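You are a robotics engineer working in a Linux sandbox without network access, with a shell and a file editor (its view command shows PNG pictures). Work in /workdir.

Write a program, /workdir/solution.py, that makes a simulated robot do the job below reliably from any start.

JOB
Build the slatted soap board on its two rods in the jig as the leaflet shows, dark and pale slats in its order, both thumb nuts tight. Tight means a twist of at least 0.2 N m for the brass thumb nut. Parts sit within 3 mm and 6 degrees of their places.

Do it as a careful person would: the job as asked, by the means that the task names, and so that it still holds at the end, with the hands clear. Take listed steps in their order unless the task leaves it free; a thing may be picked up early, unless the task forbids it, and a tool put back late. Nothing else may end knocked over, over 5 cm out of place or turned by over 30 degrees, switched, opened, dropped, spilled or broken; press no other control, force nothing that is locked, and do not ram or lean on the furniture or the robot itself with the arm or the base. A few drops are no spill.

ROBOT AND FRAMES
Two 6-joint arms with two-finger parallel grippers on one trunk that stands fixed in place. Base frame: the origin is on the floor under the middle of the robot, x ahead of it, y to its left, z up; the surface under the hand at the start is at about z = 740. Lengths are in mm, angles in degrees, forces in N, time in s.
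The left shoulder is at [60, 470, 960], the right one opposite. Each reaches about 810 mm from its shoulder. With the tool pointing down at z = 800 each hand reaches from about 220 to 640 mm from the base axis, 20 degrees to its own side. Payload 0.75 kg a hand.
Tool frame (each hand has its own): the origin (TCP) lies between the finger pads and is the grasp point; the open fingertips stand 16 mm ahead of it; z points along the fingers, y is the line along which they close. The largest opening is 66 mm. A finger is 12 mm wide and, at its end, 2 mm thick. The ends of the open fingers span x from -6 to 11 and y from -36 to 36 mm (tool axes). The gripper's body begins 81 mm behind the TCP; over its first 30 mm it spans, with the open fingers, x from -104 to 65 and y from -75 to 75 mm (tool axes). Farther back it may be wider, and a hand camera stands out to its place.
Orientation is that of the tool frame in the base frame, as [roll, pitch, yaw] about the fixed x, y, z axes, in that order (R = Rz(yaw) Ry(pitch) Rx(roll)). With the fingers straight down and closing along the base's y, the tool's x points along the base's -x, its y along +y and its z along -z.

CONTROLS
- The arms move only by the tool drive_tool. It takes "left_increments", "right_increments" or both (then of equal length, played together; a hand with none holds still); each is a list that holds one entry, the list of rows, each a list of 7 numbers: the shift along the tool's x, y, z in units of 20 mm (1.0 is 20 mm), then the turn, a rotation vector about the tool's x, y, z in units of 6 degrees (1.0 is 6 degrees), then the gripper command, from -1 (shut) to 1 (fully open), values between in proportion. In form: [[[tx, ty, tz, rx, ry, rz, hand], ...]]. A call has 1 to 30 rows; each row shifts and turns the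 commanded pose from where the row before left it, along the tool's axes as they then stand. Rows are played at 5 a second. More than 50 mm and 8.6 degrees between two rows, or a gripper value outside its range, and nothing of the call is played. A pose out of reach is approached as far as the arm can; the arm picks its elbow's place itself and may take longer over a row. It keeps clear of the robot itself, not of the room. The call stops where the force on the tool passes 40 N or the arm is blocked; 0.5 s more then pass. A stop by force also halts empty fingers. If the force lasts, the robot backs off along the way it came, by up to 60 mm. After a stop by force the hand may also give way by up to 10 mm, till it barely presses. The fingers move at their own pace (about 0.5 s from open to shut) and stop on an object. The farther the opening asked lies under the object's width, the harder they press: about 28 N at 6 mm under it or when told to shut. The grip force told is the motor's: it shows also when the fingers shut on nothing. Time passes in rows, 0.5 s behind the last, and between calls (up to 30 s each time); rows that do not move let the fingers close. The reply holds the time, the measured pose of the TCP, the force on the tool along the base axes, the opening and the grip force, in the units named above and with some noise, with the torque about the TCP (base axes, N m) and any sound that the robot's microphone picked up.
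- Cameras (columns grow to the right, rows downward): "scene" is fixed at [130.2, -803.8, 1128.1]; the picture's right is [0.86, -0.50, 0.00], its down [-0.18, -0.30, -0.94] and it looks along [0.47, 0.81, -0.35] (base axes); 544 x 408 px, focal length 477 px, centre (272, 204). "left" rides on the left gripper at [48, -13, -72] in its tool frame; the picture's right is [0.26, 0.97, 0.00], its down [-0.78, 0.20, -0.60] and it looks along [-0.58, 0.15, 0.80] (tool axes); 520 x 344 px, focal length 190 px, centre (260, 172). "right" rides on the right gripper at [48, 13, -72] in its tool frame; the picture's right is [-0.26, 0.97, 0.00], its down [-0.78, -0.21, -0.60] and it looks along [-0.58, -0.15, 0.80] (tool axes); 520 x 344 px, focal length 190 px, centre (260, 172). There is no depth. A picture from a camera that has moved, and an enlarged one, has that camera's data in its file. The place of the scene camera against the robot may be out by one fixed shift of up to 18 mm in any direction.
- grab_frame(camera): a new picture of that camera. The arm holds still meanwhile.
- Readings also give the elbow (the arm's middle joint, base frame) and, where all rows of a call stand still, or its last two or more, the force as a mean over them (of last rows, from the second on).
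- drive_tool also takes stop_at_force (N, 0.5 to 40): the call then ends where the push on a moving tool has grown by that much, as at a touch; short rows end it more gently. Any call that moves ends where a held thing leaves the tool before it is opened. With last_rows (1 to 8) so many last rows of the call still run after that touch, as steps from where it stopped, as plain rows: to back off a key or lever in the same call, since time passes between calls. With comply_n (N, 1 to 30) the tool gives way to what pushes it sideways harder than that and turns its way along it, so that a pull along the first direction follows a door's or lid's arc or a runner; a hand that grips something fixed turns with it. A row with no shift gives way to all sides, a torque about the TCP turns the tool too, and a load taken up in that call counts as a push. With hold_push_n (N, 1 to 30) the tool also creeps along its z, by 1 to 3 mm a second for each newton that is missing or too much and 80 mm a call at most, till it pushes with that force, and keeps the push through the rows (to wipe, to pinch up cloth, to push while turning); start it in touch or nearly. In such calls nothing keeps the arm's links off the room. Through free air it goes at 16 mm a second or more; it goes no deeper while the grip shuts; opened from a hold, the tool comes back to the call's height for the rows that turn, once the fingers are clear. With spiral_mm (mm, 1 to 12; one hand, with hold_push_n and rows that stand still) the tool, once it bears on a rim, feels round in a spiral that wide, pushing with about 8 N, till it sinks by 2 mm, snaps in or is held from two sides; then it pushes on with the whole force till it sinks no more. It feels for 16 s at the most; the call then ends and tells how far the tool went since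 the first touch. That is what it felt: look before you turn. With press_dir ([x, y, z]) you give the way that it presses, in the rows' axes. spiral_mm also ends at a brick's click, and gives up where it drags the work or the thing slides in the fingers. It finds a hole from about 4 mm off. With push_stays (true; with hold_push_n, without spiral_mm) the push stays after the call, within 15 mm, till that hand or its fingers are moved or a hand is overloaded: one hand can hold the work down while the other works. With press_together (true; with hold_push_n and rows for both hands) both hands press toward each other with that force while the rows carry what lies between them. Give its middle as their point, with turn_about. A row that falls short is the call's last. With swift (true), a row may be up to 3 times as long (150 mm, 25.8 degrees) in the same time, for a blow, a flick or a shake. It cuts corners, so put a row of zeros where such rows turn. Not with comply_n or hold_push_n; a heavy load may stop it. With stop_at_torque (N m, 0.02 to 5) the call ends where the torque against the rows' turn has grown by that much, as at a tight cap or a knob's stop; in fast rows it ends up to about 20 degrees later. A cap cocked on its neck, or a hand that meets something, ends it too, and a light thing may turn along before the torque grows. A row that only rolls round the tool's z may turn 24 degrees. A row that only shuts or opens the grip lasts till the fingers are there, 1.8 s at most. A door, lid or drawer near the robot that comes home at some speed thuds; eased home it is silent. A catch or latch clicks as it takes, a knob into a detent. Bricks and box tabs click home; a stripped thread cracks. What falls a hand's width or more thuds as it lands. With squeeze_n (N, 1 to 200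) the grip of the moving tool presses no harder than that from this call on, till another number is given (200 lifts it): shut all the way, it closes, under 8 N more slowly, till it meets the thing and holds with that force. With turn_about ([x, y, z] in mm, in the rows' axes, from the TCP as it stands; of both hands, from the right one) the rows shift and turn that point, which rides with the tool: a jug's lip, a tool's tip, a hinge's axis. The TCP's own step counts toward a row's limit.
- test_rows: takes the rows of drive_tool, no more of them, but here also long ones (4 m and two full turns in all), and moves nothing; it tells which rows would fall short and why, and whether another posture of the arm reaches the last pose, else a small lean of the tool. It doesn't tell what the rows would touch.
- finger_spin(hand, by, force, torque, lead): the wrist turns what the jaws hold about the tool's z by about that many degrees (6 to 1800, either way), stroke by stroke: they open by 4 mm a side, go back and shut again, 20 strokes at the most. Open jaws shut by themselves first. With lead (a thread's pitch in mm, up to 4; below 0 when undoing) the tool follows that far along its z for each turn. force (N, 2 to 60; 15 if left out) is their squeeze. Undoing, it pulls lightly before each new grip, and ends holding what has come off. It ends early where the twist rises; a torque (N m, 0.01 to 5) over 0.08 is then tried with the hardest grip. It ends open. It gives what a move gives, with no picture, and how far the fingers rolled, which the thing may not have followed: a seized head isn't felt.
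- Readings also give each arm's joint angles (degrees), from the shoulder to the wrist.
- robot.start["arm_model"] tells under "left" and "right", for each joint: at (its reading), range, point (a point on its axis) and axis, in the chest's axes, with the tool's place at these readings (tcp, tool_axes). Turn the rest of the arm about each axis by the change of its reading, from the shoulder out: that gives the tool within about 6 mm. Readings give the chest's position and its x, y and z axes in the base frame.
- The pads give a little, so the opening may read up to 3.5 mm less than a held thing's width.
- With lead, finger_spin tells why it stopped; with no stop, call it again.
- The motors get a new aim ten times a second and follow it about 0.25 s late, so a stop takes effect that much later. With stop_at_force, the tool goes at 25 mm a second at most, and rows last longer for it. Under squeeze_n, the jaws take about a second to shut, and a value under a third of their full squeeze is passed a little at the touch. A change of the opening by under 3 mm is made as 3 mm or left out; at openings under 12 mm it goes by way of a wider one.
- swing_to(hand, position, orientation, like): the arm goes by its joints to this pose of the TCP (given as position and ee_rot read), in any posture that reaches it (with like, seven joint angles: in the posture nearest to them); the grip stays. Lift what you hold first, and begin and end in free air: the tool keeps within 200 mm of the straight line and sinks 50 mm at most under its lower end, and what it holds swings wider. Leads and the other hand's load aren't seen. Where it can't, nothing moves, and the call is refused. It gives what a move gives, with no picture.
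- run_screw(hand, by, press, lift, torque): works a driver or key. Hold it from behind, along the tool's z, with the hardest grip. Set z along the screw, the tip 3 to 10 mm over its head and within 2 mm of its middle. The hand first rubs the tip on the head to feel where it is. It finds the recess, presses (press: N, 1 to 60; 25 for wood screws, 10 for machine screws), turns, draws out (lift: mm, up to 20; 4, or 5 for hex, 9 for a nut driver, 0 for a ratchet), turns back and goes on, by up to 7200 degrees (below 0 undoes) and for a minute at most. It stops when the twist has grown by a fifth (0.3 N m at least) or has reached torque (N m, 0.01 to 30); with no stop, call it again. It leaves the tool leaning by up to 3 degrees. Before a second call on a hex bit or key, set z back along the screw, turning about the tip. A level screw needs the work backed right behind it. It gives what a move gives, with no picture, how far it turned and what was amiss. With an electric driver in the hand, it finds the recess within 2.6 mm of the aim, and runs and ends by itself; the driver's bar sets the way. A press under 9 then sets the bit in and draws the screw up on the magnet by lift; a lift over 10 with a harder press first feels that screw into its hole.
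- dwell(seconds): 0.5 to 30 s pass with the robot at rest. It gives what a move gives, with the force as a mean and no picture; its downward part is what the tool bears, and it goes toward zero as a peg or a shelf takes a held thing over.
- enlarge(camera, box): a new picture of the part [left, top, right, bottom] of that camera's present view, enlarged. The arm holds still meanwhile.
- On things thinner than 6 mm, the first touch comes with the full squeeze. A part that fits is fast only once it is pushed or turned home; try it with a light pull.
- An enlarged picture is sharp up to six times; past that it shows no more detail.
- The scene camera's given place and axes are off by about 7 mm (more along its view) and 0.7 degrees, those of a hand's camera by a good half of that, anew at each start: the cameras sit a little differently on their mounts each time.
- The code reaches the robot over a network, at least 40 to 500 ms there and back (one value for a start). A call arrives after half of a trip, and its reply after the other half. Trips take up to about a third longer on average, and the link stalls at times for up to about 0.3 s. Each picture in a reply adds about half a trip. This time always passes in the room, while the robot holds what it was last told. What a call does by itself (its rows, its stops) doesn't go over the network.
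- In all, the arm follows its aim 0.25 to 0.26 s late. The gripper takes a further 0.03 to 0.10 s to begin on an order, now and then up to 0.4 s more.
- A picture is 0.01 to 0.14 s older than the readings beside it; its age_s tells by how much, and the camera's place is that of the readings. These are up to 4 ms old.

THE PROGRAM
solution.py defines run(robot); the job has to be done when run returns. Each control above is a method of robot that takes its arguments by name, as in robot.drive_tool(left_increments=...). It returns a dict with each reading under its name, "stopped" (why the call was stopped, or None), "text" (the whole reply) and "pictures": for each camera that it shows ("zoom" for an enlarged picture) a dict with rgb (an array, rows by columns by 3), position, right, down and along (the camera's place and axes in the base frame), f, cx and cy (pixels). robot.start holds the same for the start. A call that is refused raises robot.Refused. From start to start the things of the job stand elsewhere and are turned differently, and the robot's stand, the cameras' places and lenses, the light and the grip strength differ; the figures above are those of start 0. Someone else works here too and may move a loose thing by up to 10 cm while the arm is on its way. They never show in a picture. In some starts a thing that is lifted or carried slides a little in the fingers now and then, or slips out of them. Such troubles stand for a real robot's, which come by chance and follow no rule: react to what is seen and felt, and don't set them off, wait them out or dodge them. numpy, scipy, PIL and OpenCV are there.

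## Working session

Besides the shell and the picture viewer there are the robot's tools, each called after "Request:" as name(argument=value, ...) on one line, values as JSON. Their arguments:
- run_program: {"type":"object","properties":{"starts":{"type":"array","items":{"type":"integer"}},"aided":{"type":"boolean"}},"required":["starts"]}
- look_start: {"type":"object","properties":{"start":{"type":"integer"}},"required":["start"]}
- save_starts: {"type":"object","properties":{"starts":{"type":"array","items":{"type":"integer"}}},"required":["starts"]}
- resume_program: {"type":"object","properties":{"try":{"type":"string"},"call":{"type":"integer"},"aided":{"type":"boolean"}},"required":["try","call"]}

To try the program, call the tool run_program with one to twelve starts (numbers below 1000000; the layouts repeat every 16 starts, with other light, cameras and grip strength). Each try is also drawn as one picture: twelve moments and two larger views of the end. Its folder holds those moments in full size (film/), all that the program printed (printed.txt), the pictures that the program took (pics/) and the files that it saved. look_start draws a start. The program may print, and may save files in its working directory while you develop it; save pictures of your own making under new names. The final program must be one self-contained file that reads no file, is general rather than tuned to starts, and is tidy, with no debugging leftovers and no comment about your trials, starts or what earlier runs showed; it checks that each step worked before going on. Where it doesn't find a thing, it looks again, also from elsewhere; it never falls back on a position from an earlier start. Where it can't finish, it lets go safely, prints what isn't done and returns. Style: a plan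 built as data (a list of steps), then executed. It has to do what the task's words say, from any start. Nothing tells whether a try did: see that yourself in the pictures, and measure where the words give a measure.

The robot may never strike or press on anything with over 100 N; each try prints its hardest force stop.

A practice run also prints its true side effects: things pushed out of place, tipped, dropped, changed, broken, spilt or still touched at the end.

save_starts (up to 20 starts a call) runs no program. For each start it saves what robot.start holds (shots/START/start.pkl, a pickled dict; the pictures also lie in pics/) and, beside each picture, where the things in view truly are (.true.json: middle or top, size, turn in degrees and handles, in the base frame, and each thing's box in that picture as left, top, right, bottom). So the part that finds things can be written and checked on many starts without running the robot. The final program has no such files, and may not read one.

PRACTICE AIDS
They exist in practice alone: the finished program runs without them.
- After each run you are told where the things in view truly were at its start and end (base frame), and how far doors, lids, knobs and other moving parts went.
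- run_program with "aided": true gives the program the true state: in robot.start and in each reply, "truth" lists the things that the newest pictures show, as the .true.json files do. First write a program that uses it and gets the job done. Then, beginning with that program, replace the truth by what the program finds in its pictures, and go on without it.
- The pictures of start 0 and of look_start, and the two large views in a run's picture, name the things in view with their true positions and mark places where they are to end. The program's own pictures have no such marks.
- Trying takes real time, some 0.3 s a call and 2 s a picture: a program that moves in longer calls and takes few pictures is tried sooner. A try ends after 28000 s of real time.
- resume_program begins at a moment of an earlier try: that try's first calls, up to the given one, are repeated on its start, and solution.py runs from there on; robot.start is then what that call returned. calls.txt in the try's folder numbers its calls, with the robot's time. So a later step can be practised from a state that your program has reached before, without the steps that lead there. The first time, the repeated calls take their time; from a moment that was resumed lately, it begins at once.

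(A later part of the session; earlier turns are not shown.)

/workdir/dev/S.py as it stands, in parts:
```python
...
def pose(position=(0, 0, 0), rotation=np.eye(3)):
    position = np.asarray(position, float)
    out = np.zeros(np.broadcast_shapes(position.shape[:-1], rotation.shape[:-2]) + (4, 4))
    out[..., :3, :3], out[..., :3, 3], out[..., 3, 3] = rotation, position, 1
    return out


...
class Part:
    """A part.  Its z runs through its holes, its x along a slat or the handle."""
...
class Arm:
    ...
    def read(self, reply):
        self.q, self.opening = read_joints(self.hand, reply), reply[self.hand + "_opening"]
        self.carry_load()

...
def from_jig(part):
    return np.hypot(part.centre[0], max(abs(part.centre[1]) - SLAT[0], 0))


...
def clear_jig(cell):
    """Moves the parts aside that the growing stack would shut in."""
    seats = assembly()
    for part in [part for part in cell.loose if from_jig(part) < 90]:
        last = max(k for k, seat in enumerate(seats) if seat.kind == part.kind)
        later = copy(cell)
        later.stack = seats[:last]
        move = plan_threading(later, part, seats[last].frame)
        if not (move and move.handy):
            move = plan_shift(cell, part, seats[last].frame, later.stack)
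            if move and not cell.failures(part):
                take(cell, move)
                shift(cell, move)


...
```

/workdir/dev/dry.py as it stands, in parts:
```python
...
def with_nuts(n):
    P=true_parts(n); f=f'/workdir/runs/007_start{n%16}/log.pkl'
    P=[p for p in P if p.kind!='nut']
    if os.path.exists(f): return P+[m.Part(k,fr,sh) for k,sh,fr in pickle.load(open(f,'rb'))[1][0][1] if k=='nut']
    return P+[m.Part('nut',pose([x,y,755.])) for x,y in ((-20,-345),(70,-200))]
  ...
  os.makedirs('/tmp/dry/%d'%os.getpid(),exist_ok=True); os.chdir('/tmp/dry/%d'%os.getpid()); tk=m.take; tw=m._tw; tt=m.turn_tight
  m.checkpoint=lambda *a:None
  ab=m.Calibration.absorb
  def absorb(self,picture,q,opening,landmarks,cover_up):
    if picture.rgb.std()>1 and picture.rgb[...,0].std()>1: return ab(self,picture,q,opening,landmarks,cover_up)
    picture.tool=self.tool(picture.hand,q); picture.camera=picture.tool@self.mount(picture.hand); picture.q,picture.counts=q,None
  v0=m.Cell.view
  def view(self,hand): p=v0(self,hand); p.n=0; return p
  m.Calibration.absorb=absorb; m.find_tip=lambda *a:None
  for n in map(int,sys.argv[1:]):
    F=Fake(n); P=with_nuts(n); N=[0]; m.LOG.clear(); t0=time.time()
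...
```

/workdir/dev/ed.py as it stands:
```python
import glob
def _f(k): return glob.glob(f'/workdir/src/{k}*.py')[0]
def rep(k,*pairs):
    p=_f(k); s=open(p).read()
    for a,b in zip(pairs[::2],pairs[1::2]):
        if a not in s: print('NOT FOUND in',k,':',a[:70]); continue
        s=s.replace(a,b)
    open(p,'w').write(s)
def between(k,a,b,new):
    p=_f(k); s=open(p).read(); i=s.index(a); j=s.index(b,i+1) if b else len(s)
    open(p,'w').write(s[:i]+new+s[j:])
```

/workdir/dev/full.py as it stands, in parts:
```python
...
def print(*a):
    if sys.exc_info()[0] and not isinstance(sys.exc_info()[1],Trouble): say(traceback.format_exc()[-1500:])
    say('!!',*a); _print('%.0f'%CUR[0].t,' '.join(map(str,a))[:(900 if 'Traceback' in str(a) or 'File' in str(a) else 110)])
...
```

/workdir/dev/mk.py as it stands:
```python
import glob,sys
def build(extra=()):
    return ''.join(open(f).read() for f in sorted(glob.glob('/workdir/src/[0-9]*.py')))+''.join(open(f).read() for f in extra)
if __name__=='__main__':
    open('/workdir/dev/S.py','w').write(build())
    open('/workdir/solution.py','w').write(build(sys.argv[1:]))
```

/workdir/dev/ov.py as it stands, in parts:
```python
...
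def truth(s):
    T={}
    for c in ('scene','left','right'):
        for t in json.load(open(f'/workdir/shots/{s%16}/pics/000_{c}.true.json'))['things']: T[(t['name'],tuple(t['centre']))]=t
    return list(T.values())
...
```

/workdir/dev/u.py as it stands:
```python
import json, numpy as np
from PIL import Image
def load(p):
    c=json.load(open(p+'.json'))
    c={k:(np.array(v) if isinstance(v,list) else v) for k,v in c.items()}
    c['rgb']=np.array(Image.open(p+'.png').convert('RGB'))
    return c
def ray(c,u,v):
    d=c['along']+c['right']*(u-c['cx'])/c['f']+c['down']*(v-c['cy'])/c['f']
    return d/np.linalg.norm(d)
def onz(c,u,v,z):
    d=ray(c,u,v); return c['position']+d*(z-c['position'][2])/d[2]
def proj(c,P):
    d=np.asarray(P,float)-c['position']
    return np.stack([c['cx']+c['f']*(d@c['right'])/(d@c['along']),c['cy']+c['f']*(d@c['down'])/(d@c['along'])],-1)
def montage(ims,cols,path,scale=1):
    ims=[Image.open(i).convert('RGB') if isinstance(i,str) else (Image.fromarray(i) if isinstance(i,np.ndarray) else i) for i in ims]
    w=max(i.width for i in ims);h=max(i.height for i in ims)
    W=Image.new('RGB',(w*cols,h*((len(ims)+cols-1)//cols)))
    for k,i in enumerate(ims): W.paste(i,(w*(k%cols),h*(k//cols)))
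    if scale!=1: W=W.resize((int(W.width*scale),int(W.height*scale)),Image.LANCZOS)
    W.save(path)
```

```bash
cd /workdir/dev; grep -B12 -A4 '!! put' /tmp/dry/log2.txt | cut -c1-170; python3 - <<'E'
s=open('dry.py').read()
s=s.replace("    P=[p for p in P if p.kind!='nut']\n","    P=[p for p in P if p.kind!='nut']+[m.Part('spacer',pose([x,y,753.])) for x,y in ((52,-79),(101,-104)) if n%16==6]\n")
open('dry.py','w').write(s)
E
python3 dry.py 6 | cut -c1-150
```

```text
223 #127   rests spacer True 1.00 [[0.0, 0.0, 0.0]]
223 #127 STEP 6 put a spacer on the left rod at 799 mm
223 #127 take spacer right [ 120. -137.  753.] tilt 38 cost 0.3
228 #128   swing left [-37.  10.  95. -92.  10. -95.] [-37.   9.  96. -94. -10. -94.]
238 #134   settle 1 [-0.1  0.  -0. ]
239 #135   held 19.0 [0. 0. 0.]
243 #138   grip spacer 1.00 [-0.  0. -0.] [-0. -0. -0.] holes [[0.0, -23.0, 9.1]]
246 #139   settle 1 [ 0.1 -0.1  0. ]
248 #141   grip spacer 1.00 [ 0.  0. -0.] [-0. -0. -0.] holes [[0.1, -0.1, -7.9]]
254 #146   rests spacer True 1.00 [[0.0, 0.0, 0.0]]
254 #146 STEP 7 put a dark slat on both rods at 813 mm
254 #146 take slat left [-30. 185. 757.] tilt 16 cost 1.6
263 #148 !! put a dark slat on both rods at 813 mm: an arm was stopped: it did not follow its rows
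266 #150   swing right [ 24. -40. 104. 107.  10.  75.] [ 24. -39. 105. 109. -10.  73.]
292 #166 survey [4, 1, 2, 6] [('sp', 104, -246, 753), ('sp', 53, -308, 753), ('sld', -30, 185, 757), ('sp', -187, -248, 753), ('sld', -30, 401, 757), ('sp', -166, -79, 75
292 #166 take slat left [-30. 185. 757.] tilt 16 cost 1.6
302 #171   settle 1 [ 0.1  0.1 -0. ]
578 put a spacer on the left rod at 883 mm: no spacer is to be had
602 put a spacer on the left rod at 883 mm: no spacer is to be had
626 put a spacer on the left rod at 883 mm: no spacer is to be had
650 put a spacer on the left rod at 883 mm: no spacer is to be had
675 put a spacer on the left rod at 883 mm: no spacer is to be had
699 put a spacer on the left rod at 883 mm: no spacer is to be had
723 put a spacer on the left rod at 883 mm: no spacer is to be had
727 Not done: put a spacer on the left rod at 883 mm; put a dark slat on both rods at 897 mm; put a handle on both
start 6 t 727.2000000000155 cpu 15.630054473876953
    58 #28   shift to [-160.   30.  755.]
    107 #58 take spacer right [ -74. -197.  753.] tilt 46 cost 2.2
    218 #127 take spacer right [ 128. -219.  753.] tilt 46 cost 1.4
    321 #193 take spacer right [  35. -286.  753.] tilt 46 cost 1.0
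    442 #266 take spacer right [  71. -354.  753.] tilt 46 cost 1.0
    512 #313 take spacer right [ 138. -351.  749.] tilt 58 cost 2.8
    536 #322   shift to [-160.   30.  755.]
    578 #349 !! put a spacer on the left rod at 883 mm: no spacer is to be had
    602 #364 !! put a spacer on the left rod at 883 mm: no spacer is to be had
    626 #379 !! put a spacer on the left rod at 883 mm: no spacer is to be had
    650 #394 !! put a spacer on the left rod at 883 mm: no spacer is to be had
    675 #409 !! put a spacer on the left rod at 883 mm: no spacer is to be had
    699 #424 !! put a spacer on the left rod at 883 mm: no spacer is to be had
    723 #439 !! put a spacer on the left rod at 883 mm: no spacer is to be had
    727 #440 !! Not done: put a spacer on the left rod at 883 mm; put a dark slat on both rods at 897 mm; put a handle on both rods at 906 mm; put a t
```

```bash
cd /workdir/dev; grep -m2 -A1 'no spacer' /tmp/dry/log6.txt | cut -c1-370; grep -m1 survey /tmp/dry/log6.txt | cut -c1-600; python3 - <<'E'
import ov,tcal,numpy as np
off=np.r_[np.add([528,-100],tcal.SHIFT[6]),0]
for t in ov.truth(6): print(t['name'],t['centre']-off,t['tilt'])
E
```

```text
578 #349 !! put a spacer on the left rod at 883 mm: no spacer is to be had
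602 #364 survey [1, 1, 2, 1] [('sld', -30, 401, 757), ('ha', -120, 0, 748), ('sp', 101, -104, 753), ('nu', -182, -268, 755), ('nu', -188, -167, 754)]
602 #364 !! put a spacer on the left rod at 883 mm: no spacer is to be had
626 #379 survey [1, 1, 2, 1] [('sld', -30, 401, 757), ('ha', -120, 0, 748), ('sp', 101, -104, 753), ('nu', -182, -268, 755), ('nu', -188, -167, 754)]
41 #21 survey [5, 1, 2, 10] [('sp', -74, -197, 753), ('sp', 128, -219, 753), ('slp', -30, 293, 757), ('sp', 71, -354, 753), ('sld', -30, 185, 757), ('sp', 138, -351, 749), ('sp', 73, -271, 753), ('sld', -30, 401, 757), ('sp', -36, -267, 753), ('slp', -30, 347, 757), ('sp', 35, -286, 753), ('sp', 79, -184, 753), ('sld', -30, 239, 757), ('ha', -120, 0, 748), ('sp', 52, -79, 753), ('sp', 101, -104, 753), ('nu', -182, -268, 755), ('nu', -188, -167, 754)]
slat spacer [ -74. -197.  753.] 0
slat spacer [ 128. -219.  753.] 0
pale ash slat [-30. 293. 757.] 0
slat spacer [  71. -354.  753.] 0
dark teak slat [-30. 185. 757.] 0
slat spacer [ 138. -351.  749.] 34
slat spacer [  73. -271.  753.] 0
dark teak slat [-30. 401. 757.] 0
slat spacer [ -36. -267.  753.] 0
pale ash slat [-30. 347. 757.] 0
slat spacer [  35. -286.  753.] 0
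slat spacer [  79. -184.  753.] 0
dark teak slat [-30. 239. 757.] 0
steel hanging handle [-120.    0.  763.] 0
brass thumb nut [-188. -167.  755.] 0
brass thumb nut [-182. -269.  755.] 0
```

```bash
cd /workdir/dev; cat > e1.py <<'E'
from ed import *
rep('90',"if from_jig(part) < 90]:","if from_jig(part) < 150]:","        if not (move and move.handy):\n            move = plan_shift","        if not move or (from_jig(part) < 90 and not move.handy):\n            move = plan_shift")
E
python3 e1.py; python3 mk.py logrobot.py full.py; python3 dry.py 6 | cut -c1-150; cat > t1.py <<'E'
import sys; sys.argv=['x','2']
src=open('dry.py').read().replace("  m.checkpoint=lambda *a:None","""  m.checkpoint=lambda *a:None
  fo=m.follow
  def follow(paths,*a,**k):
    q0={arm:arm.q.copy() for arm in paths}
    try: fo(paths,*a,**k)
    except m.Trouble:
        for arm,p in paths.items(): print(arm.hand,'from',q0[arm].round(1),'at',arm.q.round(1)); print(p[::2].round(1))
        raise
  m.follow=follow""")
exec(src)
E
python3 t1.py | head -50
```

```text
830 A thumb nut has taken a twist of about 0.30 N m.
955 A thumb nut has taken a twist of about 0.30 N m.
959 The soap board is built and both thumb nuts are tight.
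start 6 t 958.7000000000382 cpu 16.61260676383972
    58 #28   shift to [-160.   30.  755.]
    75 #38 take spacer right [ 101. -104.  753.] tilt -54 cost 3.7
    91 #45   shift to [-160.  -20.  755.]
    142 #74 take spacer right [ -74. -197.  753.] tilt 46 cost 2.2
    253 #143 take spacer right [ 128. -219.  753.] tilt 46 cost 1.4
    356 #209 take spacer right [  35. -286.  753.] tilt 46 cost 1.0
    568 #345 take spacer right [ 138. -351.  749.] tilt 58 cost 2.8
    590 #355   shift to [-160.   30.  755.]
    773 #466   strokes right 60 tilt 42
    830 #502 !! A thumb nut has taken a twist of about 0.30 N m.
    851 #512   shift to [-160.   55.  757.]
    908 #545   strokes left 40 tilt 46
    955 #575 !! A thumb nut has taken a twist of about 0.30 N m.
    959 #576 !! The soap board is built and both thumb nuts are tight.
right from [  40.8   50.2   59.9 -144.4  -49.2  -64.6] at [ 26.4 -44.6  98.1  97.9  10.   80. ]
[[  40.8   50.2   59.9 -144.4  -49.2  -64.6]
 [  40.8   43.8   59.9 -144.4  -49.2  -64.6]
 [  40.8   31.    59.9 -144.4  -49.2  -64.6]
 [  40.8   18.2   59.9 -144.4  -49.2  -64.6]
 [  40.8    5.4   59.9 -144.4  -49.2  -64.6]
 [  39.7   -8.5   62.8 -139.6  -45.5  -67.4]
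 [  38.3  -21.8   66.5 -133.6  -40.8  -70.8]
 [  36.9  -34.1   70.3 -127.5  -36.2  -74.2]
 [  35.5  -44.6   74.  -121.4  -31.5  -77.7]
 [  34.1  -44.6   77.7 -115.4  -26.8  -81.1]
 [  32.7  -44.6   81.4 -109.3  -22.1  -84.6]
 [  31.3  -44.6   85.1 -103.2  -17.5  -88. ]
 [  29.9  -44.6   88.9  -97.2  -12.8  -91.5]
 [  28.5  -44.6   92.6  -91.1  -10.   -94.9]
 [  27.1  -44.6   96.3  -85.1  -10.   -98.4]]
263 put a dark slat on both rods at 813 mm: an arm was stopped: it did not follow its rows
800 A thumb nut has taken a twist of about 0.30 N m.
929 A thumb nut has taken a twist of about 0.30 N m.
939 The soap board is built and both thumb nuts are tight.
start 2 t 938.7000000000364 cpu 14.332607984542847
    41 #21 take spacer right [ 74. -48. 753.] tilt -18 cost 3.1
    56 #28   shift to [-85. 130. 757.]
    263 #148 !! put a dark slat on both rods at 813 mm: an arm was stopped: it did not follow its rows
    743 #447   strokes right 60 tilt 38
    800 #483 !! A thumb nut has taken a twist of about 0.30 N m.
    822 #493   shift to [-85.  55. 759.]
    868 #520   strokes left 60 tilt 42
    929 #558 !! A thumb nut has taken a twist of about 0.30 N m.
    939 #561 !! The soap board is built and both thumb nuts are tight.
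```

```bash
cd /workdir; ls; ls runs | tail -20; wc -l src/* solution.py; cat dev/mk.py
```

```text
dev
pics
runs
shots
solution.py
src
start0
009_start11
009_start8
010_start0
010_start11
011_start0
012_start0
013_start0
015_start0
016_start0
016_start3
016_start5
016_start8
020_start0
020_start3
020_start5
020_start8
021_start10
021_start2
021_start4
021_start6
   217 src/10_base.py
   248 src/20_vision.py
   178 src/30_calibration.py
   313 src/40_parts.py
   299 src/50_arm.py
   238 src/60_cell.py
   247 src/70_plans.py
   362 src/80_skills.py
   148 src/90_job.py
  2394 solution.py
  4644 total
import glob,sys
def build(extra=()):
    return ''.join(open(f).read() for f in sorted(glob.glob('/workdir/src/[0-9]*.py')))+''.join(open(f).read() for f in extra)
if __name__=='__main__':
    open('/workdir/dev/S.py','w').write(build())
    open('/workdir/solution.py','w').write(build(sys.argv[1:]))
```

```bash
cd /workdir; cat src/10_base* src/50_arm*
```

```text
"""Builds the slatted soap board on the two rods of its jig.

Lengths are in mm and angles in degrees.  Poses are 4 x 4 matrices in the jig's frame: its origin
lies on the floor under the middle of the jig, x points away from the robot and y along the jig.
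The arms are calibrated while they work, from the edges of the mat and the jig in every picture.
"""
from contextlib import suppress
from copy import copy
from dataclasses import dataclass
from itertools import chain, groupby, product, repeat

import cv2
import numpy as np
from scipy.spatial.transform import Rotation

# ---------------------------------------------------------------------------------------------
# Sizes of the workplace and the parts

TABLE_Z, MAT_Z, TABLE_FRONT = 740.0, 748.0, -230.0
MAT_LOW, MAT_HIGH = np.array([-190.0, -360.0]), np.array([130.0, 420.0])
RAIL = (28.0, 110.0)                    # half width and half length over both rails
STOP = (20.0, 130.3, 142.3)             # end stops: half width, inner and outer face
JIG_TOP = MAT_Z + 14.0
ROD_Y = {"right": -95.0, "left": 95.0}
ROD_RADIUS, ROD_TOP = 3.0, 915.0
SLAT = np.array([130.0, 12.0, 9.0])     # half sizes
HOLE_AT, HOLE_RADIUS = 95.0, 3.85
ROUND = {"spacer": (10.0, 5.0), "nut": (13.0, 7.0)}      # radius and half height
NUT_FACE, NUT_COLLAR = 12.55, 4.0       # radius of a nut's flat top, height of its collar
PITCH = 1.0
HANDLE_HALF_WIDTH, HANDLE_THICK = 9.0, 3.0
HANDLE_LINE = np.array([[-107, 3], [-56, 3], [-40.5, 31], [40.5, 31], [56, 3], [107, 3]])
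HALF_WIDTH = {"spacer": 10.0, "nut": 13.0, "slat": 12.0, "handle": 9.0}
UNDERSIDE = {"spacer": -5.0, "nut": -7.0, "slat": -9.0, "handle": 0.0}
HEIGHT = {"spacer": 10.0, "nut": 14.0, "slat": 18.0, "handle": 3.0}      # at the holes
LEAFLET_FRONT = 158.0                   # it leans back from no nearer than this
STAND_FRONT, STAND_TOP = 180.0, 835.0   # the robot's own stand, base frame
X, Y, Z = np.eye(3)
OTHER = {"left": "right", "right": "left"}


class Trouble(Exception):
    """A step went wrong and may be tried again."""


# ---------------------------------------------------------------------------------------------
# Geometry


def turn(vector):
    """Rotation matrix of a rotation vector."""
    return cv2.Rodrigues(np.radians(np.asarray(vector, float)))[0]


def turn_of(matrix):
    """Rotation vector of a rotation matrix."""
    return Rotation.from_matrix(matrix).as_rotvec(degrees=True)


def spin(axis, angle):
    """Rotation matrices about the axis 0, 1 or 2, for one angle or an array of them."""
    angle = np.radians(angle)
    i, j = (axis + 1) % 3, (axis + 2) % 3
    out = np.zeros(np.shape(angle) + (3, 3))
    out[..., axis, axis] = 1
    out[..., i, i] = out[..., j, j] = np.cos(angle)
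    out[..., j, i], out[..., i, j] = np.sin(angle), -np.sin(angle)
    return out


def pose(position=(0, 0, 0), rotation=np.eye(3)):
    position = np.asarray(position, float)
    out = np.zeros(np.broadcast_shapes(position.shape[:-1], rotation.shape[:-2]) + (4, 4))
    out[..., :3, :3], out[..., :3, 3], out[..., 3, 3] = rotation, position, 1
    return out


def inverse(frame):
    return np.linalg.inv(frame)


def carry(frame, points):
    """Points given in a frame (or in each of many frames), in the frame's parent."""
    points = np.asarray(points, float)
    if points.ndim == 1:
        return frame[..., :3, :3] @ points + frame[..., :3, 3]
    return points @ np.swapaxes(frame[..., :3, :3], -1, -2) + frame[..., None, :3, 3]


def shifted(frame, offset):
    out = frame.copy()
    out[..., :3, 3] += offset
    return out


def nudged(frame, step):
    """The frame shifted by step[:3] and turned about its own origin by step[3:]."""
    return pose(frame[:3, 3] + step[:3], turn(step[3:]) @ frame[:3, :3])


def unit(vector):
    return vector / np.maximum(np.linalg.norm(vector, axis=-1, keepdims=True), 1e-9)


def angle_between(a, b):
    return np.degrees(np.arccos(np.clip(np.sum(unit(a) * unit(b), axis=-1), -1, 1)))


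def combinations(*values):
    """All combinations of the values, one array for each list of them."""
    return np.array(list(product(*values)), float).T


def leaning(heading, tilt):
    """Tool axes: fingers down, tilted towards the heading; a positive tilt has the camera on top."""
    return spin(2, heading) @ spin(1, 180.0 - np.asarray(tilt, float)) @ spin(2, 180.0)


# ---------------------------------------------------------------------------------------------
# Kinematics, in the base frame

UPPER_ARM, ELBOW_OFFSET, FOREARM, WRIST = 305.85, 11.227, 300.0, 200.0
SHOULDER = {"left": np.array([60.0, 470.0, 960.3]), "right": np.array([60.0, -470.0, 960.3])}
JOINT_SIGN = {"left": np.array([-1, 1, 1, -1, 1, -1]), "right": np.ones(6)}
JOINT_LOW = np.array([-120.0, -60.0, 20.0, -168.0, -98.0, -168.0])
JOINT_HIGH = np.array([120.0, 66.0, 165.0, 168.0, 98.0, 168.0])


def linkage(hand, q):
    """A point on each joint's axis, the axes and the tool's pose, for one posture or many."""
    q = np.asarray(q, float)
    base = spin(2, q[..., 0])
    upper = base @ spin(1, q[..., 1] + ELBOW_OFFSET)
    fore = base @ spin(1, q[..., 1] + q[..., 2])
    rolled = fore @ spin(2, q[..., 3])
    tool = rolled @ spin(1, q[..., 4]) @ spin(2, q[..., 5])
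    elbow = SHOULDER[hand] + UPPER_ARM * upper[..., 2]
    wrist = elbow + FOREARM * fore[..., 2]
    shoulder = np.broadcast_to(SHOULDER[hand], elbow.shape)
    points = np.stack([shoulder, shoulder, elbow, wrist, wrist, wrist], -2)
    axes = np.stack([base[..., 2], base[..., 1], base[..., 1], fore[..., 2], rolled[..., 1],
                     tool[..., 2]], -2)
    return points, axes, pose(wrist + WRIST * tool[..., 2], tool)


def forward(hand, q):
    return linkage(hand, q)[2]


def backward(hand, tool, near, alike=False):
    """Joint angles for tool poses; NaN where a pose is out of reach.

    The wrist is bent the way that is nearer to the given posture or, with alike, as in it.
    """
    wrist = tool[..., :3, 3] - WRIST * tool[..., :3, 2] - SHOULDER[hand]
    cosine = (np.sum(wrist ** 2, -1) - UPPER_ARM ** 2 - FOREARM ** 2) / (2 * UPPER_ARM * FOREARM)
    bend = np.arccos(np.where(np.abs(cosine) < 1, cosine, np.nan))
    lift = (np.arctan2(np.hypot(wrist[..., 0], wrist[..., 1]), wrist[..., 2])
            - np.arctan2(FOREARM * np.sin(bend), UPPER_ARM + FOREARM * np.cos(bend)))
    heading = np.degrees(np.arctan2(wrist[..., 1], wrist[..., 0]))
    lift, bend = np.degrees(lift) - ELBOW_OFFSET, np.degrees(bend) + ELBOW_OFFSET
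    rest = np.swapaxes(spin(2, heading) @ spin(1, lift + bend), -1, -2) @ tool[..., :3, :3]
    one, other = (np.stack([
        heading, lift, bend, np.degrees(np.arctan2(way * rest[..., 1, 2], way * rest[..., 0, 2])),
        way * np.degrees(np.arccos(np.clip(rest[..., 2, 2], -1, 1))),
        np.degrees(np.arctan2(way * rest[..., 2, 1], -way * rest[..., 2, 0]))], -1) for way in (1, -1))
    far = [np.abs(q - near)[..., 3:].max(-1) + 12 * np.maximum(np.abs(q[..., [3, 5]]).max(-1) - 155, 0)
           for q in (one, other)]
    return np.where(near[..., 4:5] > 0 if alike else (far[0] <= far[1])[..., None], one, other)


def joint_rooms(q):
    """Degrees left to each joint's limit, and to a wrist that is too straight to steer."""
    room = np.minimum(q - JOINT_LOW, JOINT_HIGH - q)
    room[..., 4] = np.minimum(room[..., 4], np.abs(q[..., 4]) - 12)
    return np.nan_to_num(room, nan=-99.0)


def jacobian(hand, q, point):
    """Shift of a point on the hand and turn of the hand for one degree of each joint."""
    points, axes, _ = linkage(hand, q)
    return np.vstack([np.radians(np.cross(axes, point - points)).T, axes.T])


def gravity_torque(hand, q):
    """Rough torque of the arm's own weight on each joint, N m."""
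    points, axes, tool = linkage(hand, q)
    shoulder, elbow, wrist = (points[..., i, :] for i in (1, 2, 3))
    links = ((0.80, 0.32 * shoulder + 0.68 * elbow, 2), (0.75, 0.4 * elbow + 0.6 * wrist, 3),
             (0.75, carry(tool, [-10, 0, -100]), 6))
    torque = 0.0
    for mass, centre, joints in links:
        moment = np.cross(centre[..., None, :] - points, -9.81e-3 * mass * Z)
        torque = torque + np.sum(moment * axes, -1) * (np.arange(6) < joints)
    return torque


def read_tool(hand, reply):
    rotation = Rotation.from_euler("xyz", reply[hand + "_ee_rot"], degrees=True).as_matrix()
    return pose(reply[hand + "_position"], rotation)


def refine_joints(hand, q, tool, angle_noise, joint_noise):
    """Joint angles that agree with the rounded reading q and with a read pose of the tool."""
    for _ in range(2):
        model = forward(hand, q)
        weight = np.r_[[1 / 0.07] * 3, [1 / angle_noise] * 3]
        error = np.r_[tool[:3, 3] - model[:3, 3], turn_of(tool[:3, :3] @ model[:3, :3].T)]
        matrix = np.vstack([jacobian(hand, q, model[:3, 3]) * weight[:, None],
                            np.eye(6) / joint_noise])
        q = q + np.linalg.lstsq(matrix, np.r_[error * weight, np.zeros(6)], rcond=None)[0]
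    return q


def read_joints(hand, reply):
    q = np.array(reply[hand + "_joint angles"], float)[[0, 1, 3, 4, 5, 6]] * JOINT_SIGN[hand]
    return refine_joints(hand, q, read_tool(hand, reply), 0.04, 0.1)


# ---------------------------------------------------------------------------------------------
# Moving an arm

OPEN = 66.0
PINCH = np.array([3.7, 0.0, 16.0])      # between the middles of the fingertips, tool frame
BENT = 10.0                             # rows cannot steer a wrist that is straighter than this


class Arm:
    """One arm.  Its joints stick within a band about their command, which every move allows for."""

    SAG = np.array([0.0, 0.135, 0.18, 0.6, 0.0, 0.0])       # degrees for each N m
    FRICTION = np.array([0.15, 0.3, 0.28, 0.17, 0.1, 0.12]) # half of the band
    LOADED = np.array([0.0, 0.07, 0.0, 0.0, 0.0, 0.0])      # and its growth for each N m
    SCATTER = np.array([0.05, 0.1, 0.12, 0.25, 0.2, 0.25])  # of where a joint comes to rest

    def __init__(self, cell, hand):
        self.cell, self.hand, self.calibration = cell, hand, cell.calibration
        self.q, self.opening, self.asked_opening = np.zeros(6), OPEN, OPEN
        self.command, self.aimed = None, None   # the commanded joints, where known, and tool pose
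        self.load, self.grip = None, None       # the held part and its pose in the tool's frame
        self.band = np.column_stack([np.zeros(6), self.FRICTION])
        self.band_cover = np.tile(np.diag([0.2, 0.15]) ** 2, (6, 1, 1))

    def read(self, reply):
        self.q, self.opening = read_joints(self.hand, reply), reply[self.hand + "_opening"]
        self.carry_load()

    def carry_load(self):
        if self.load:
            self.load.frame = self.tool() @ self.grip

    def tool(self, q=None):
        return self.calibration.tool(self.hand, self.q if q is None else q)

    def joints(self, tool, like=None):
        """Postures for tool poses, with the wrist bent like in a given one, else the handier way."""
        return self.calibration.joints(self.hand, tool, self.q if like is None else like, like is not None)

    def aim(self, q, way=0.0):
        """The command that brings the joints to q when they move in the given senses."""
        torque = gravity_torque(self.hand, q)
        return (q - self.SAG * torque - self.band[:, 0]
                + (self.band[:, 1] + self.LOADED * np.abs(torque)) * way)

    def learn_band(self, goal, way):
        """Corrects the band of each joint that has just moved by how far it missed its goal."""
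        self.band_cover += np.diag([0.04, 0.025]) ** 2
        for j in np.flatnonzero(way):
            slope, cover = np.array([1.0, -way[j]]), self.band_cover[j]
            gain = cover @ slope / (slope @ cover @ slope + self.SCATTER[j] ** 2)
            self.band[j] += gain * np.clip(self.q[j] - goal[j], -1.0, 1.0)
            self.band_cover[j] = cover - np.outer(gain, slope @ cover)

    def swing(self, q):
        """Takes the joints straight to a near posture, if need be through a straight wrist."""
        command, self.command = self.aim(q), None
        tool = forward(self.hand, command)
        angles = Rotation.from_matrix(tool[:3, :3]).as_euler("xyz", degrees=True)
        reply = self.cell.call("swing_to", hand=self.hand, position=tool[:3, 3].tolist(),
                               orientation=angles.tolist(),
                               like=np.insert(command * JOINT_SIGN[self.hand], 2, 0.0).tolist())
        if reply["stopped"] or np.abs(self.q - q).max() > 15:
            raise Trouble(f"the {self.hand} arm did not take its posture")
        self.command, self.aimed = command, tool

    def row_to(self, tool):
        """The row of drive_tool that leads the command to a tool pose, as finely as the robot takes it."""
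        step = inverse(self.aimed) @ tool
        shift, turning = step[:3, 3].round(1), turn_of(step[:3, :3]).round(2)
        shift *= np.abs(shift).max() > 0.15
        self.aimed = self.aimed @ pose(shift, turn(turning))
        return [*map(float, np.r_[shift / 20, turning / 6, np.clip(self.asked_opening / 33 - 1, -1, 1)])]

    def rows(self, commands, openings):
        """The rows that play joint commands, one for each where it is short enough."""
        rows = []
        for command, self.asked_opening in zip(commands, openings):
            for parts in range(1, 200):
                tools = forward(self.hand, np.linspace(self.command, command, parts + 1))
                steps = inverse(tools[:-1]) @ tools[1:]
                if (np.linalg.norm(steps[:, :3, 3], axis=1).max() < 48
                        and np.linalg.norm(turn_of(steps[:, :3, :3]), axis=1).max() < 8.4):
                    break
            rows, self.command = rows + [self.row_to(tool) for tool in tools[1:]], command
        return rows

    def play(self, commands, openings, **options):
        return drive({self: self.rows(commands, openings)}, **options)

    def lengths(self, path):
        """The way along a path to each of its postures, with turns counted as mm too."""
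        tools = forward(self.hand, path)
        turns = np.linalg.norm(turn_of(np.swapaxes(tools[:-1, :3, :3], 1, 2) @ tools[1:, :3, :3]), axis=1)
        steps = np.max([np.linalg.norm(np.diff(tools[:, :3, 3], axis=0), axis=1), 5.5 * turns,
                        3.0 * np.abs(np.diff(path, axis=0)).max(1)], axis=0)
        return np.r_[0, np.cumsum(steps + 1e-6)]

    def paced(self, path, count):
        """So many postures on the way through a path, one a row, slower at both ends."""
        path = np.vstack([self.q, path])
        along = self.lengths(path)
        speed = np.minimum(np.minimum(np.arange(count), np.arange(count)[::-1]) + 1.0, 2.0)
        stations = np.cumsum(speed) / speed.sum() * along[-1]
        return np.column_stack([np.interp(stations, along, joint) for joint in path.T])

    def row_count(self, path, pace):
        """How many rows a path takes at up to pace mm a row."""
        length = self.lengths(np.vstack([self.q, path]))[-1]
        return int(np.ceil(length / pace + (0.9 if length > pace / 2 else 0)))

    def steer(self, postures):
        """Commands that lead through postures, and the senses in which the joints last move."""
        if self.command is None:
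            self.swing(self.q)
        turning, way, commands = self.q, np.zeros(6), []
        for q in postures:
            way = np.where(np.abs(q - turning) > 0.04, np.sign(q - turning), way)
            turning = np.where((np.abs(q - turning) > 0.04) | (way * (q - turning) > 0), q, turning)
            commands.append(self.aim(q, way))
        return commands, way

    def line(self, goal, start=None):
        """Postures on the straight way to a tool pose, from a posture or from the present one."""
        near = self.q if start is None else start
        start = self.tool(near)
        step = np.r_[goal[:3, 3] - start[:3, 3], turn_of(goal[:3, :3] @ start[:3, :3].T)]
        count = int(np.linalg.norm(step[:3]) / 6 + np.linalg.norm(step[3:]) / 3) + 1
        tools = np.array([nudged(start, step * (k + 1) / count) for k in range(count)])
        path = self.joints(tools, near)
        if joint_rooms(path).min() < -7 or np.abs(np.diff([near, *path], axis=0)).max() > 25:
            raise Trouble(f"the {self.hand} arm does not reach that far")
        return path

    def slide(self, offset):
        """Postures that shift the tool along an offset, as far as the arm can."""
        path = self.joints(pose(np.linspace(0, 1, 9)[1:, None] * offset) @ self.tool(), self.q)
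        return np.vstack([self.q, path[np.cumprod(joint_rooms(path).min(1) > -7) > 0]])

    def climbs(self, q):
        """Ways to leave a posture: as it is and, where the arm can, straight up a bit or over the rods."""
        tool = self.tool(q)
        paths = [self.joints(pose(np.linspace(0, rise, 10)[:, None] * Z) @ tool, q)
                 for rise in (60, ROD_TOP + 45 - tool[2, 3]) if rise >= 60]
        return [q[None]] + [path for path in paths if np.isfinite(effort(path))]

    def go(self, path, pace=20.0, **options):
        follow({self: path}, pace, **options)

    def put(self, frame, pace=20.0, **options):
        """Takes the load straight to a pose."""
        self.go(self.line(frame @ inverse(self.grip)), pace, **options)

    def settle(self, goal, point, tolerance, tries=3, **options):
        """Goes to a tool pose, and again until a point in the tool's frame is near enough."""
        for _ in range(tries):
            self.go(self.line(goal), **options)
            miss = carry(self.tool(), point) - carry(goal, point)
            if np.hypot(miss[0], miss[1]) < tolerance and abs(miss[2]) < 1.5 * tolerance + 0.5:
                break

    def set_jaws(self, opening):
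        """Opens or shuts the fingers with the arm at rest."""
        self.play(self.steer([self.q])[0], [opening])


def drive(plans, **options):
    """Plays the rows of one arm or of both; returns why the robot stopped, if it did."""
    count, cell = max(map(len, plans.values())), next(iter(plans)).cell
    plans = {arm: rows + [[0.0] * 6 + rows[-1][6:]] * (count - len(rows)) for arm, rows in plans.items()}
    for first in range(0, count, 30):
        reply = cell.call("drive_tool", **options, **{
            arm.hand + "_increments": [rows[first:first + 30]] for arm, rows in plans.items()})
        astray = "out of reach" in reply["text"] or first + 30 >= count and any(
            np.abs(arm.q - arm.command).max() > 15 for arm in plans)
        if reply["stopped"] or astray:
            for arm in plans:
                arm.command = None
            return reply["stopped"] or "it did not follow its rows"
    return None


def follow(paths, pace, opening=None, free=True):
    """Moves one arm or both, in step, through their postures and lets them come to rest.

    A new opening is taken halfway; free tells that nothing is in the way.
    """
    count, plans, ways = max(arm.row_count(path, pace) for arm, path in paths.items()), {}, {}
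    for arm, path in paths.items():
        commands, ways[arm] = arm.steer(arm.paced(path, count))
        later = arm.asked_opening if opening is None else opening
        plans[arm] = arm.rows(commands + [commands[-1], commands[-1], arm.aim(path[-1])],
                              chain([arm.asked_opening] * (count // 2), repeat(later)))
    stopped = drive(plans)
    if stopped:
        raise Trouble(f"an arm was stopped: {stopped}")
    if free:
        for arm, path in paths.items():
            arm.learn_band(path[-1], ways[arm])


# ---------------------------------------------------------------------------------------------
# Keeping clear


def beads(a, b, radius, step):
    """Spheres in a row, each as a centre and a radius."""
    count = int(np.linalg.norm(np.subtract(b, a)) / step) + 2
    return np.column_stack([np.linspace(a, b, count), np.full(count, radius)])


def hand_spheres(hand, opening):
    """Spheres that stand for the gripper, in the tool's frame, with a little air about its body."""
    camera = [57.0, 15.0 if hand == "right" else -15.0, -85.0]
    rows = [beads([x, -63, -89], [x, 63, -89], 17, 14) for x in (-9, 9)]
    rows += [beads([-22, 0, -98], [22, 0, -98], 15, 14), beads([-8, 0, -120], [-8, 0, -200], 34, 20),
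             beads([25, 0, -92], camera, 7, 8), [[*camera, 14.0]]]
    rows += [beads([-70, y, -128], [-99, y, -112], 19, 14) for y in (-8, 8)]
    for side in (-1, 1):
        for k in range(len(FINGER) - 1):
            upper, lower = finger_corners(opening, side, [k, k + 1]).reshape(2, 4, 3)
            rows += [beads(a, b, 1.5 * k, 5 + 4 * k) for a, b in zip(upper, lower)]
            rows += [beads(upper[2:].mean(0), lower[2:].mean(0), 1.5 * k, 5 + 4 * k)]
    return np.vstack(rows)


def part_spheres(part):
    """Spheres that stand for a held part, in its own frame."""
    if part.kind == "slat":
        return np.vstack([beads([-122, y, 0], [122, y, 0], 9, 9) for y in (-3.5, 3.5)])
    if part.kind == "handle":
        return np.vstack([beads([a[0], y, a[1] - 1], [b[0], y, b[1] - 1], 2, 6) for y in (-7, 7)
                          for a, b in zip(HANDLE_LINE, HANDLE_LINE[1:])])
    radius, half = ROUND[part.kind]
    return np.column_stack([edge_ring(0 * Z, radius - half, ANY, ANY, 8)[:, :3], np.full(8, half)])


def upright_box(low, high):
    return pose((np.array(low, float) + high) / 2), (np.array(high, float) - low) / 2


def distances(points, radii, boxes, far=30.0):
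    """For each set of spheres, the least distance to any of the boxes, if it is not far."""
    least = np.full(len(points), far)
    if not len(points):
        return least
    low, high = (points - radii[:, None]).min(0) - far, (points + radii[:, None]).max(0) + far
    for frame, half in boxes:
        extent = np.abs(frame[:3, :3]) @ half
        near = np.all((frame[:3, 3] + extent > low) & (frame[:3, 3] - extent < high), 1)
        if near.any():
            x, y, z = np.moveaxis(np.abs((points[:, near] - frame[:3, 3]) @ frame[:3, :3]) - half, -1, 0)
            gap = (np.sqrt(sum(np.maximum(beyond, 0) ** 2 for beyond in (x, y, z)))
                   + np.minimum(np.maximum(np.maximum(x, y), z), 0))
            least = np.minimum(least, (gap - radii[near]).min(1))
    return least


def effort(q):
    """How awkward rows of postures are: near a joint's limit, a straight wrist or a stretched elbow.

    It is infinite for a row that the arm cannot follow.
    """
    rooms, steps = joint_rooms(q), np.abs(np.diff(q, axis=-2, prepend=q[..., :1, :])).max(-1)
    tight = np.maximum(1 - rooms / [15, 10, 22, 25, 18, 20], 0) ** 2 @ [1, 1, 3, 1, 2, 1]
    return np.where((rooms.min((-1, -2)) > 0) & (steps.max(-1) < 60),
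                    tight.max(-1) + steps.sum(-1) / 200, np.inf)


def arch(start, goal, lift):
    """Postures from one to another, with the shoulder raised by some degrees on the way."""
    share = np.linspace(0, 1, int(np.abs(goal - start).max() / 2.5) + 8)[:, None]
    if not lift:
        return start + (goal - start) * share
    path = start + (goal - start) * np.clip((share - 0.14) / 0.72, 0, 1)
    top = max(min(start[1], goal[1]) - lift + 8, JOINT_LOW[1])
    raised = np.clip(path[:, 1] - lift, JOINT_LOW[1], top)
    path[:, 1] += np.clip(np.minimum(share, 1 - share)[:, 0] / 0.28, 0, 1) * (raised - path[:, 1])
    return path


def kept_bent(path):
    """The path with the wrist bent, save for one straight posture wherever it changes sides."""
    path = path.copy()
    path[:, 4] = np.copysign(np.maximum(np.abs(path[:, 4]), BENT), path[:, 4])
    flips = np.flatnonzero(np.diff(np.sign(path[:, 4])))
    return np.insert(path, flips + 1, path[flips] * [1, 1, 1, 1, 0, 1], 0)


def detours(start, goal, count=120):
    """Paths from one posture to another by way of two chance ones near them."""
    chance = np.random.default_rng(2)
    for _ in range(count):
        aside = chance.normal([0, -8, 0, 0, 0, 0], [7, 5, 8, 10, 10, 10], (2, 6))
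        first, second = np.clip([start, goal] + aside, JOINT_LOW, JOINT_HIGH)
        yield np.vstack([arch(start, first, 0), arch(first, second, chance.choice([0, 12, 25])),
                         arch(second, goal, 0)])
```

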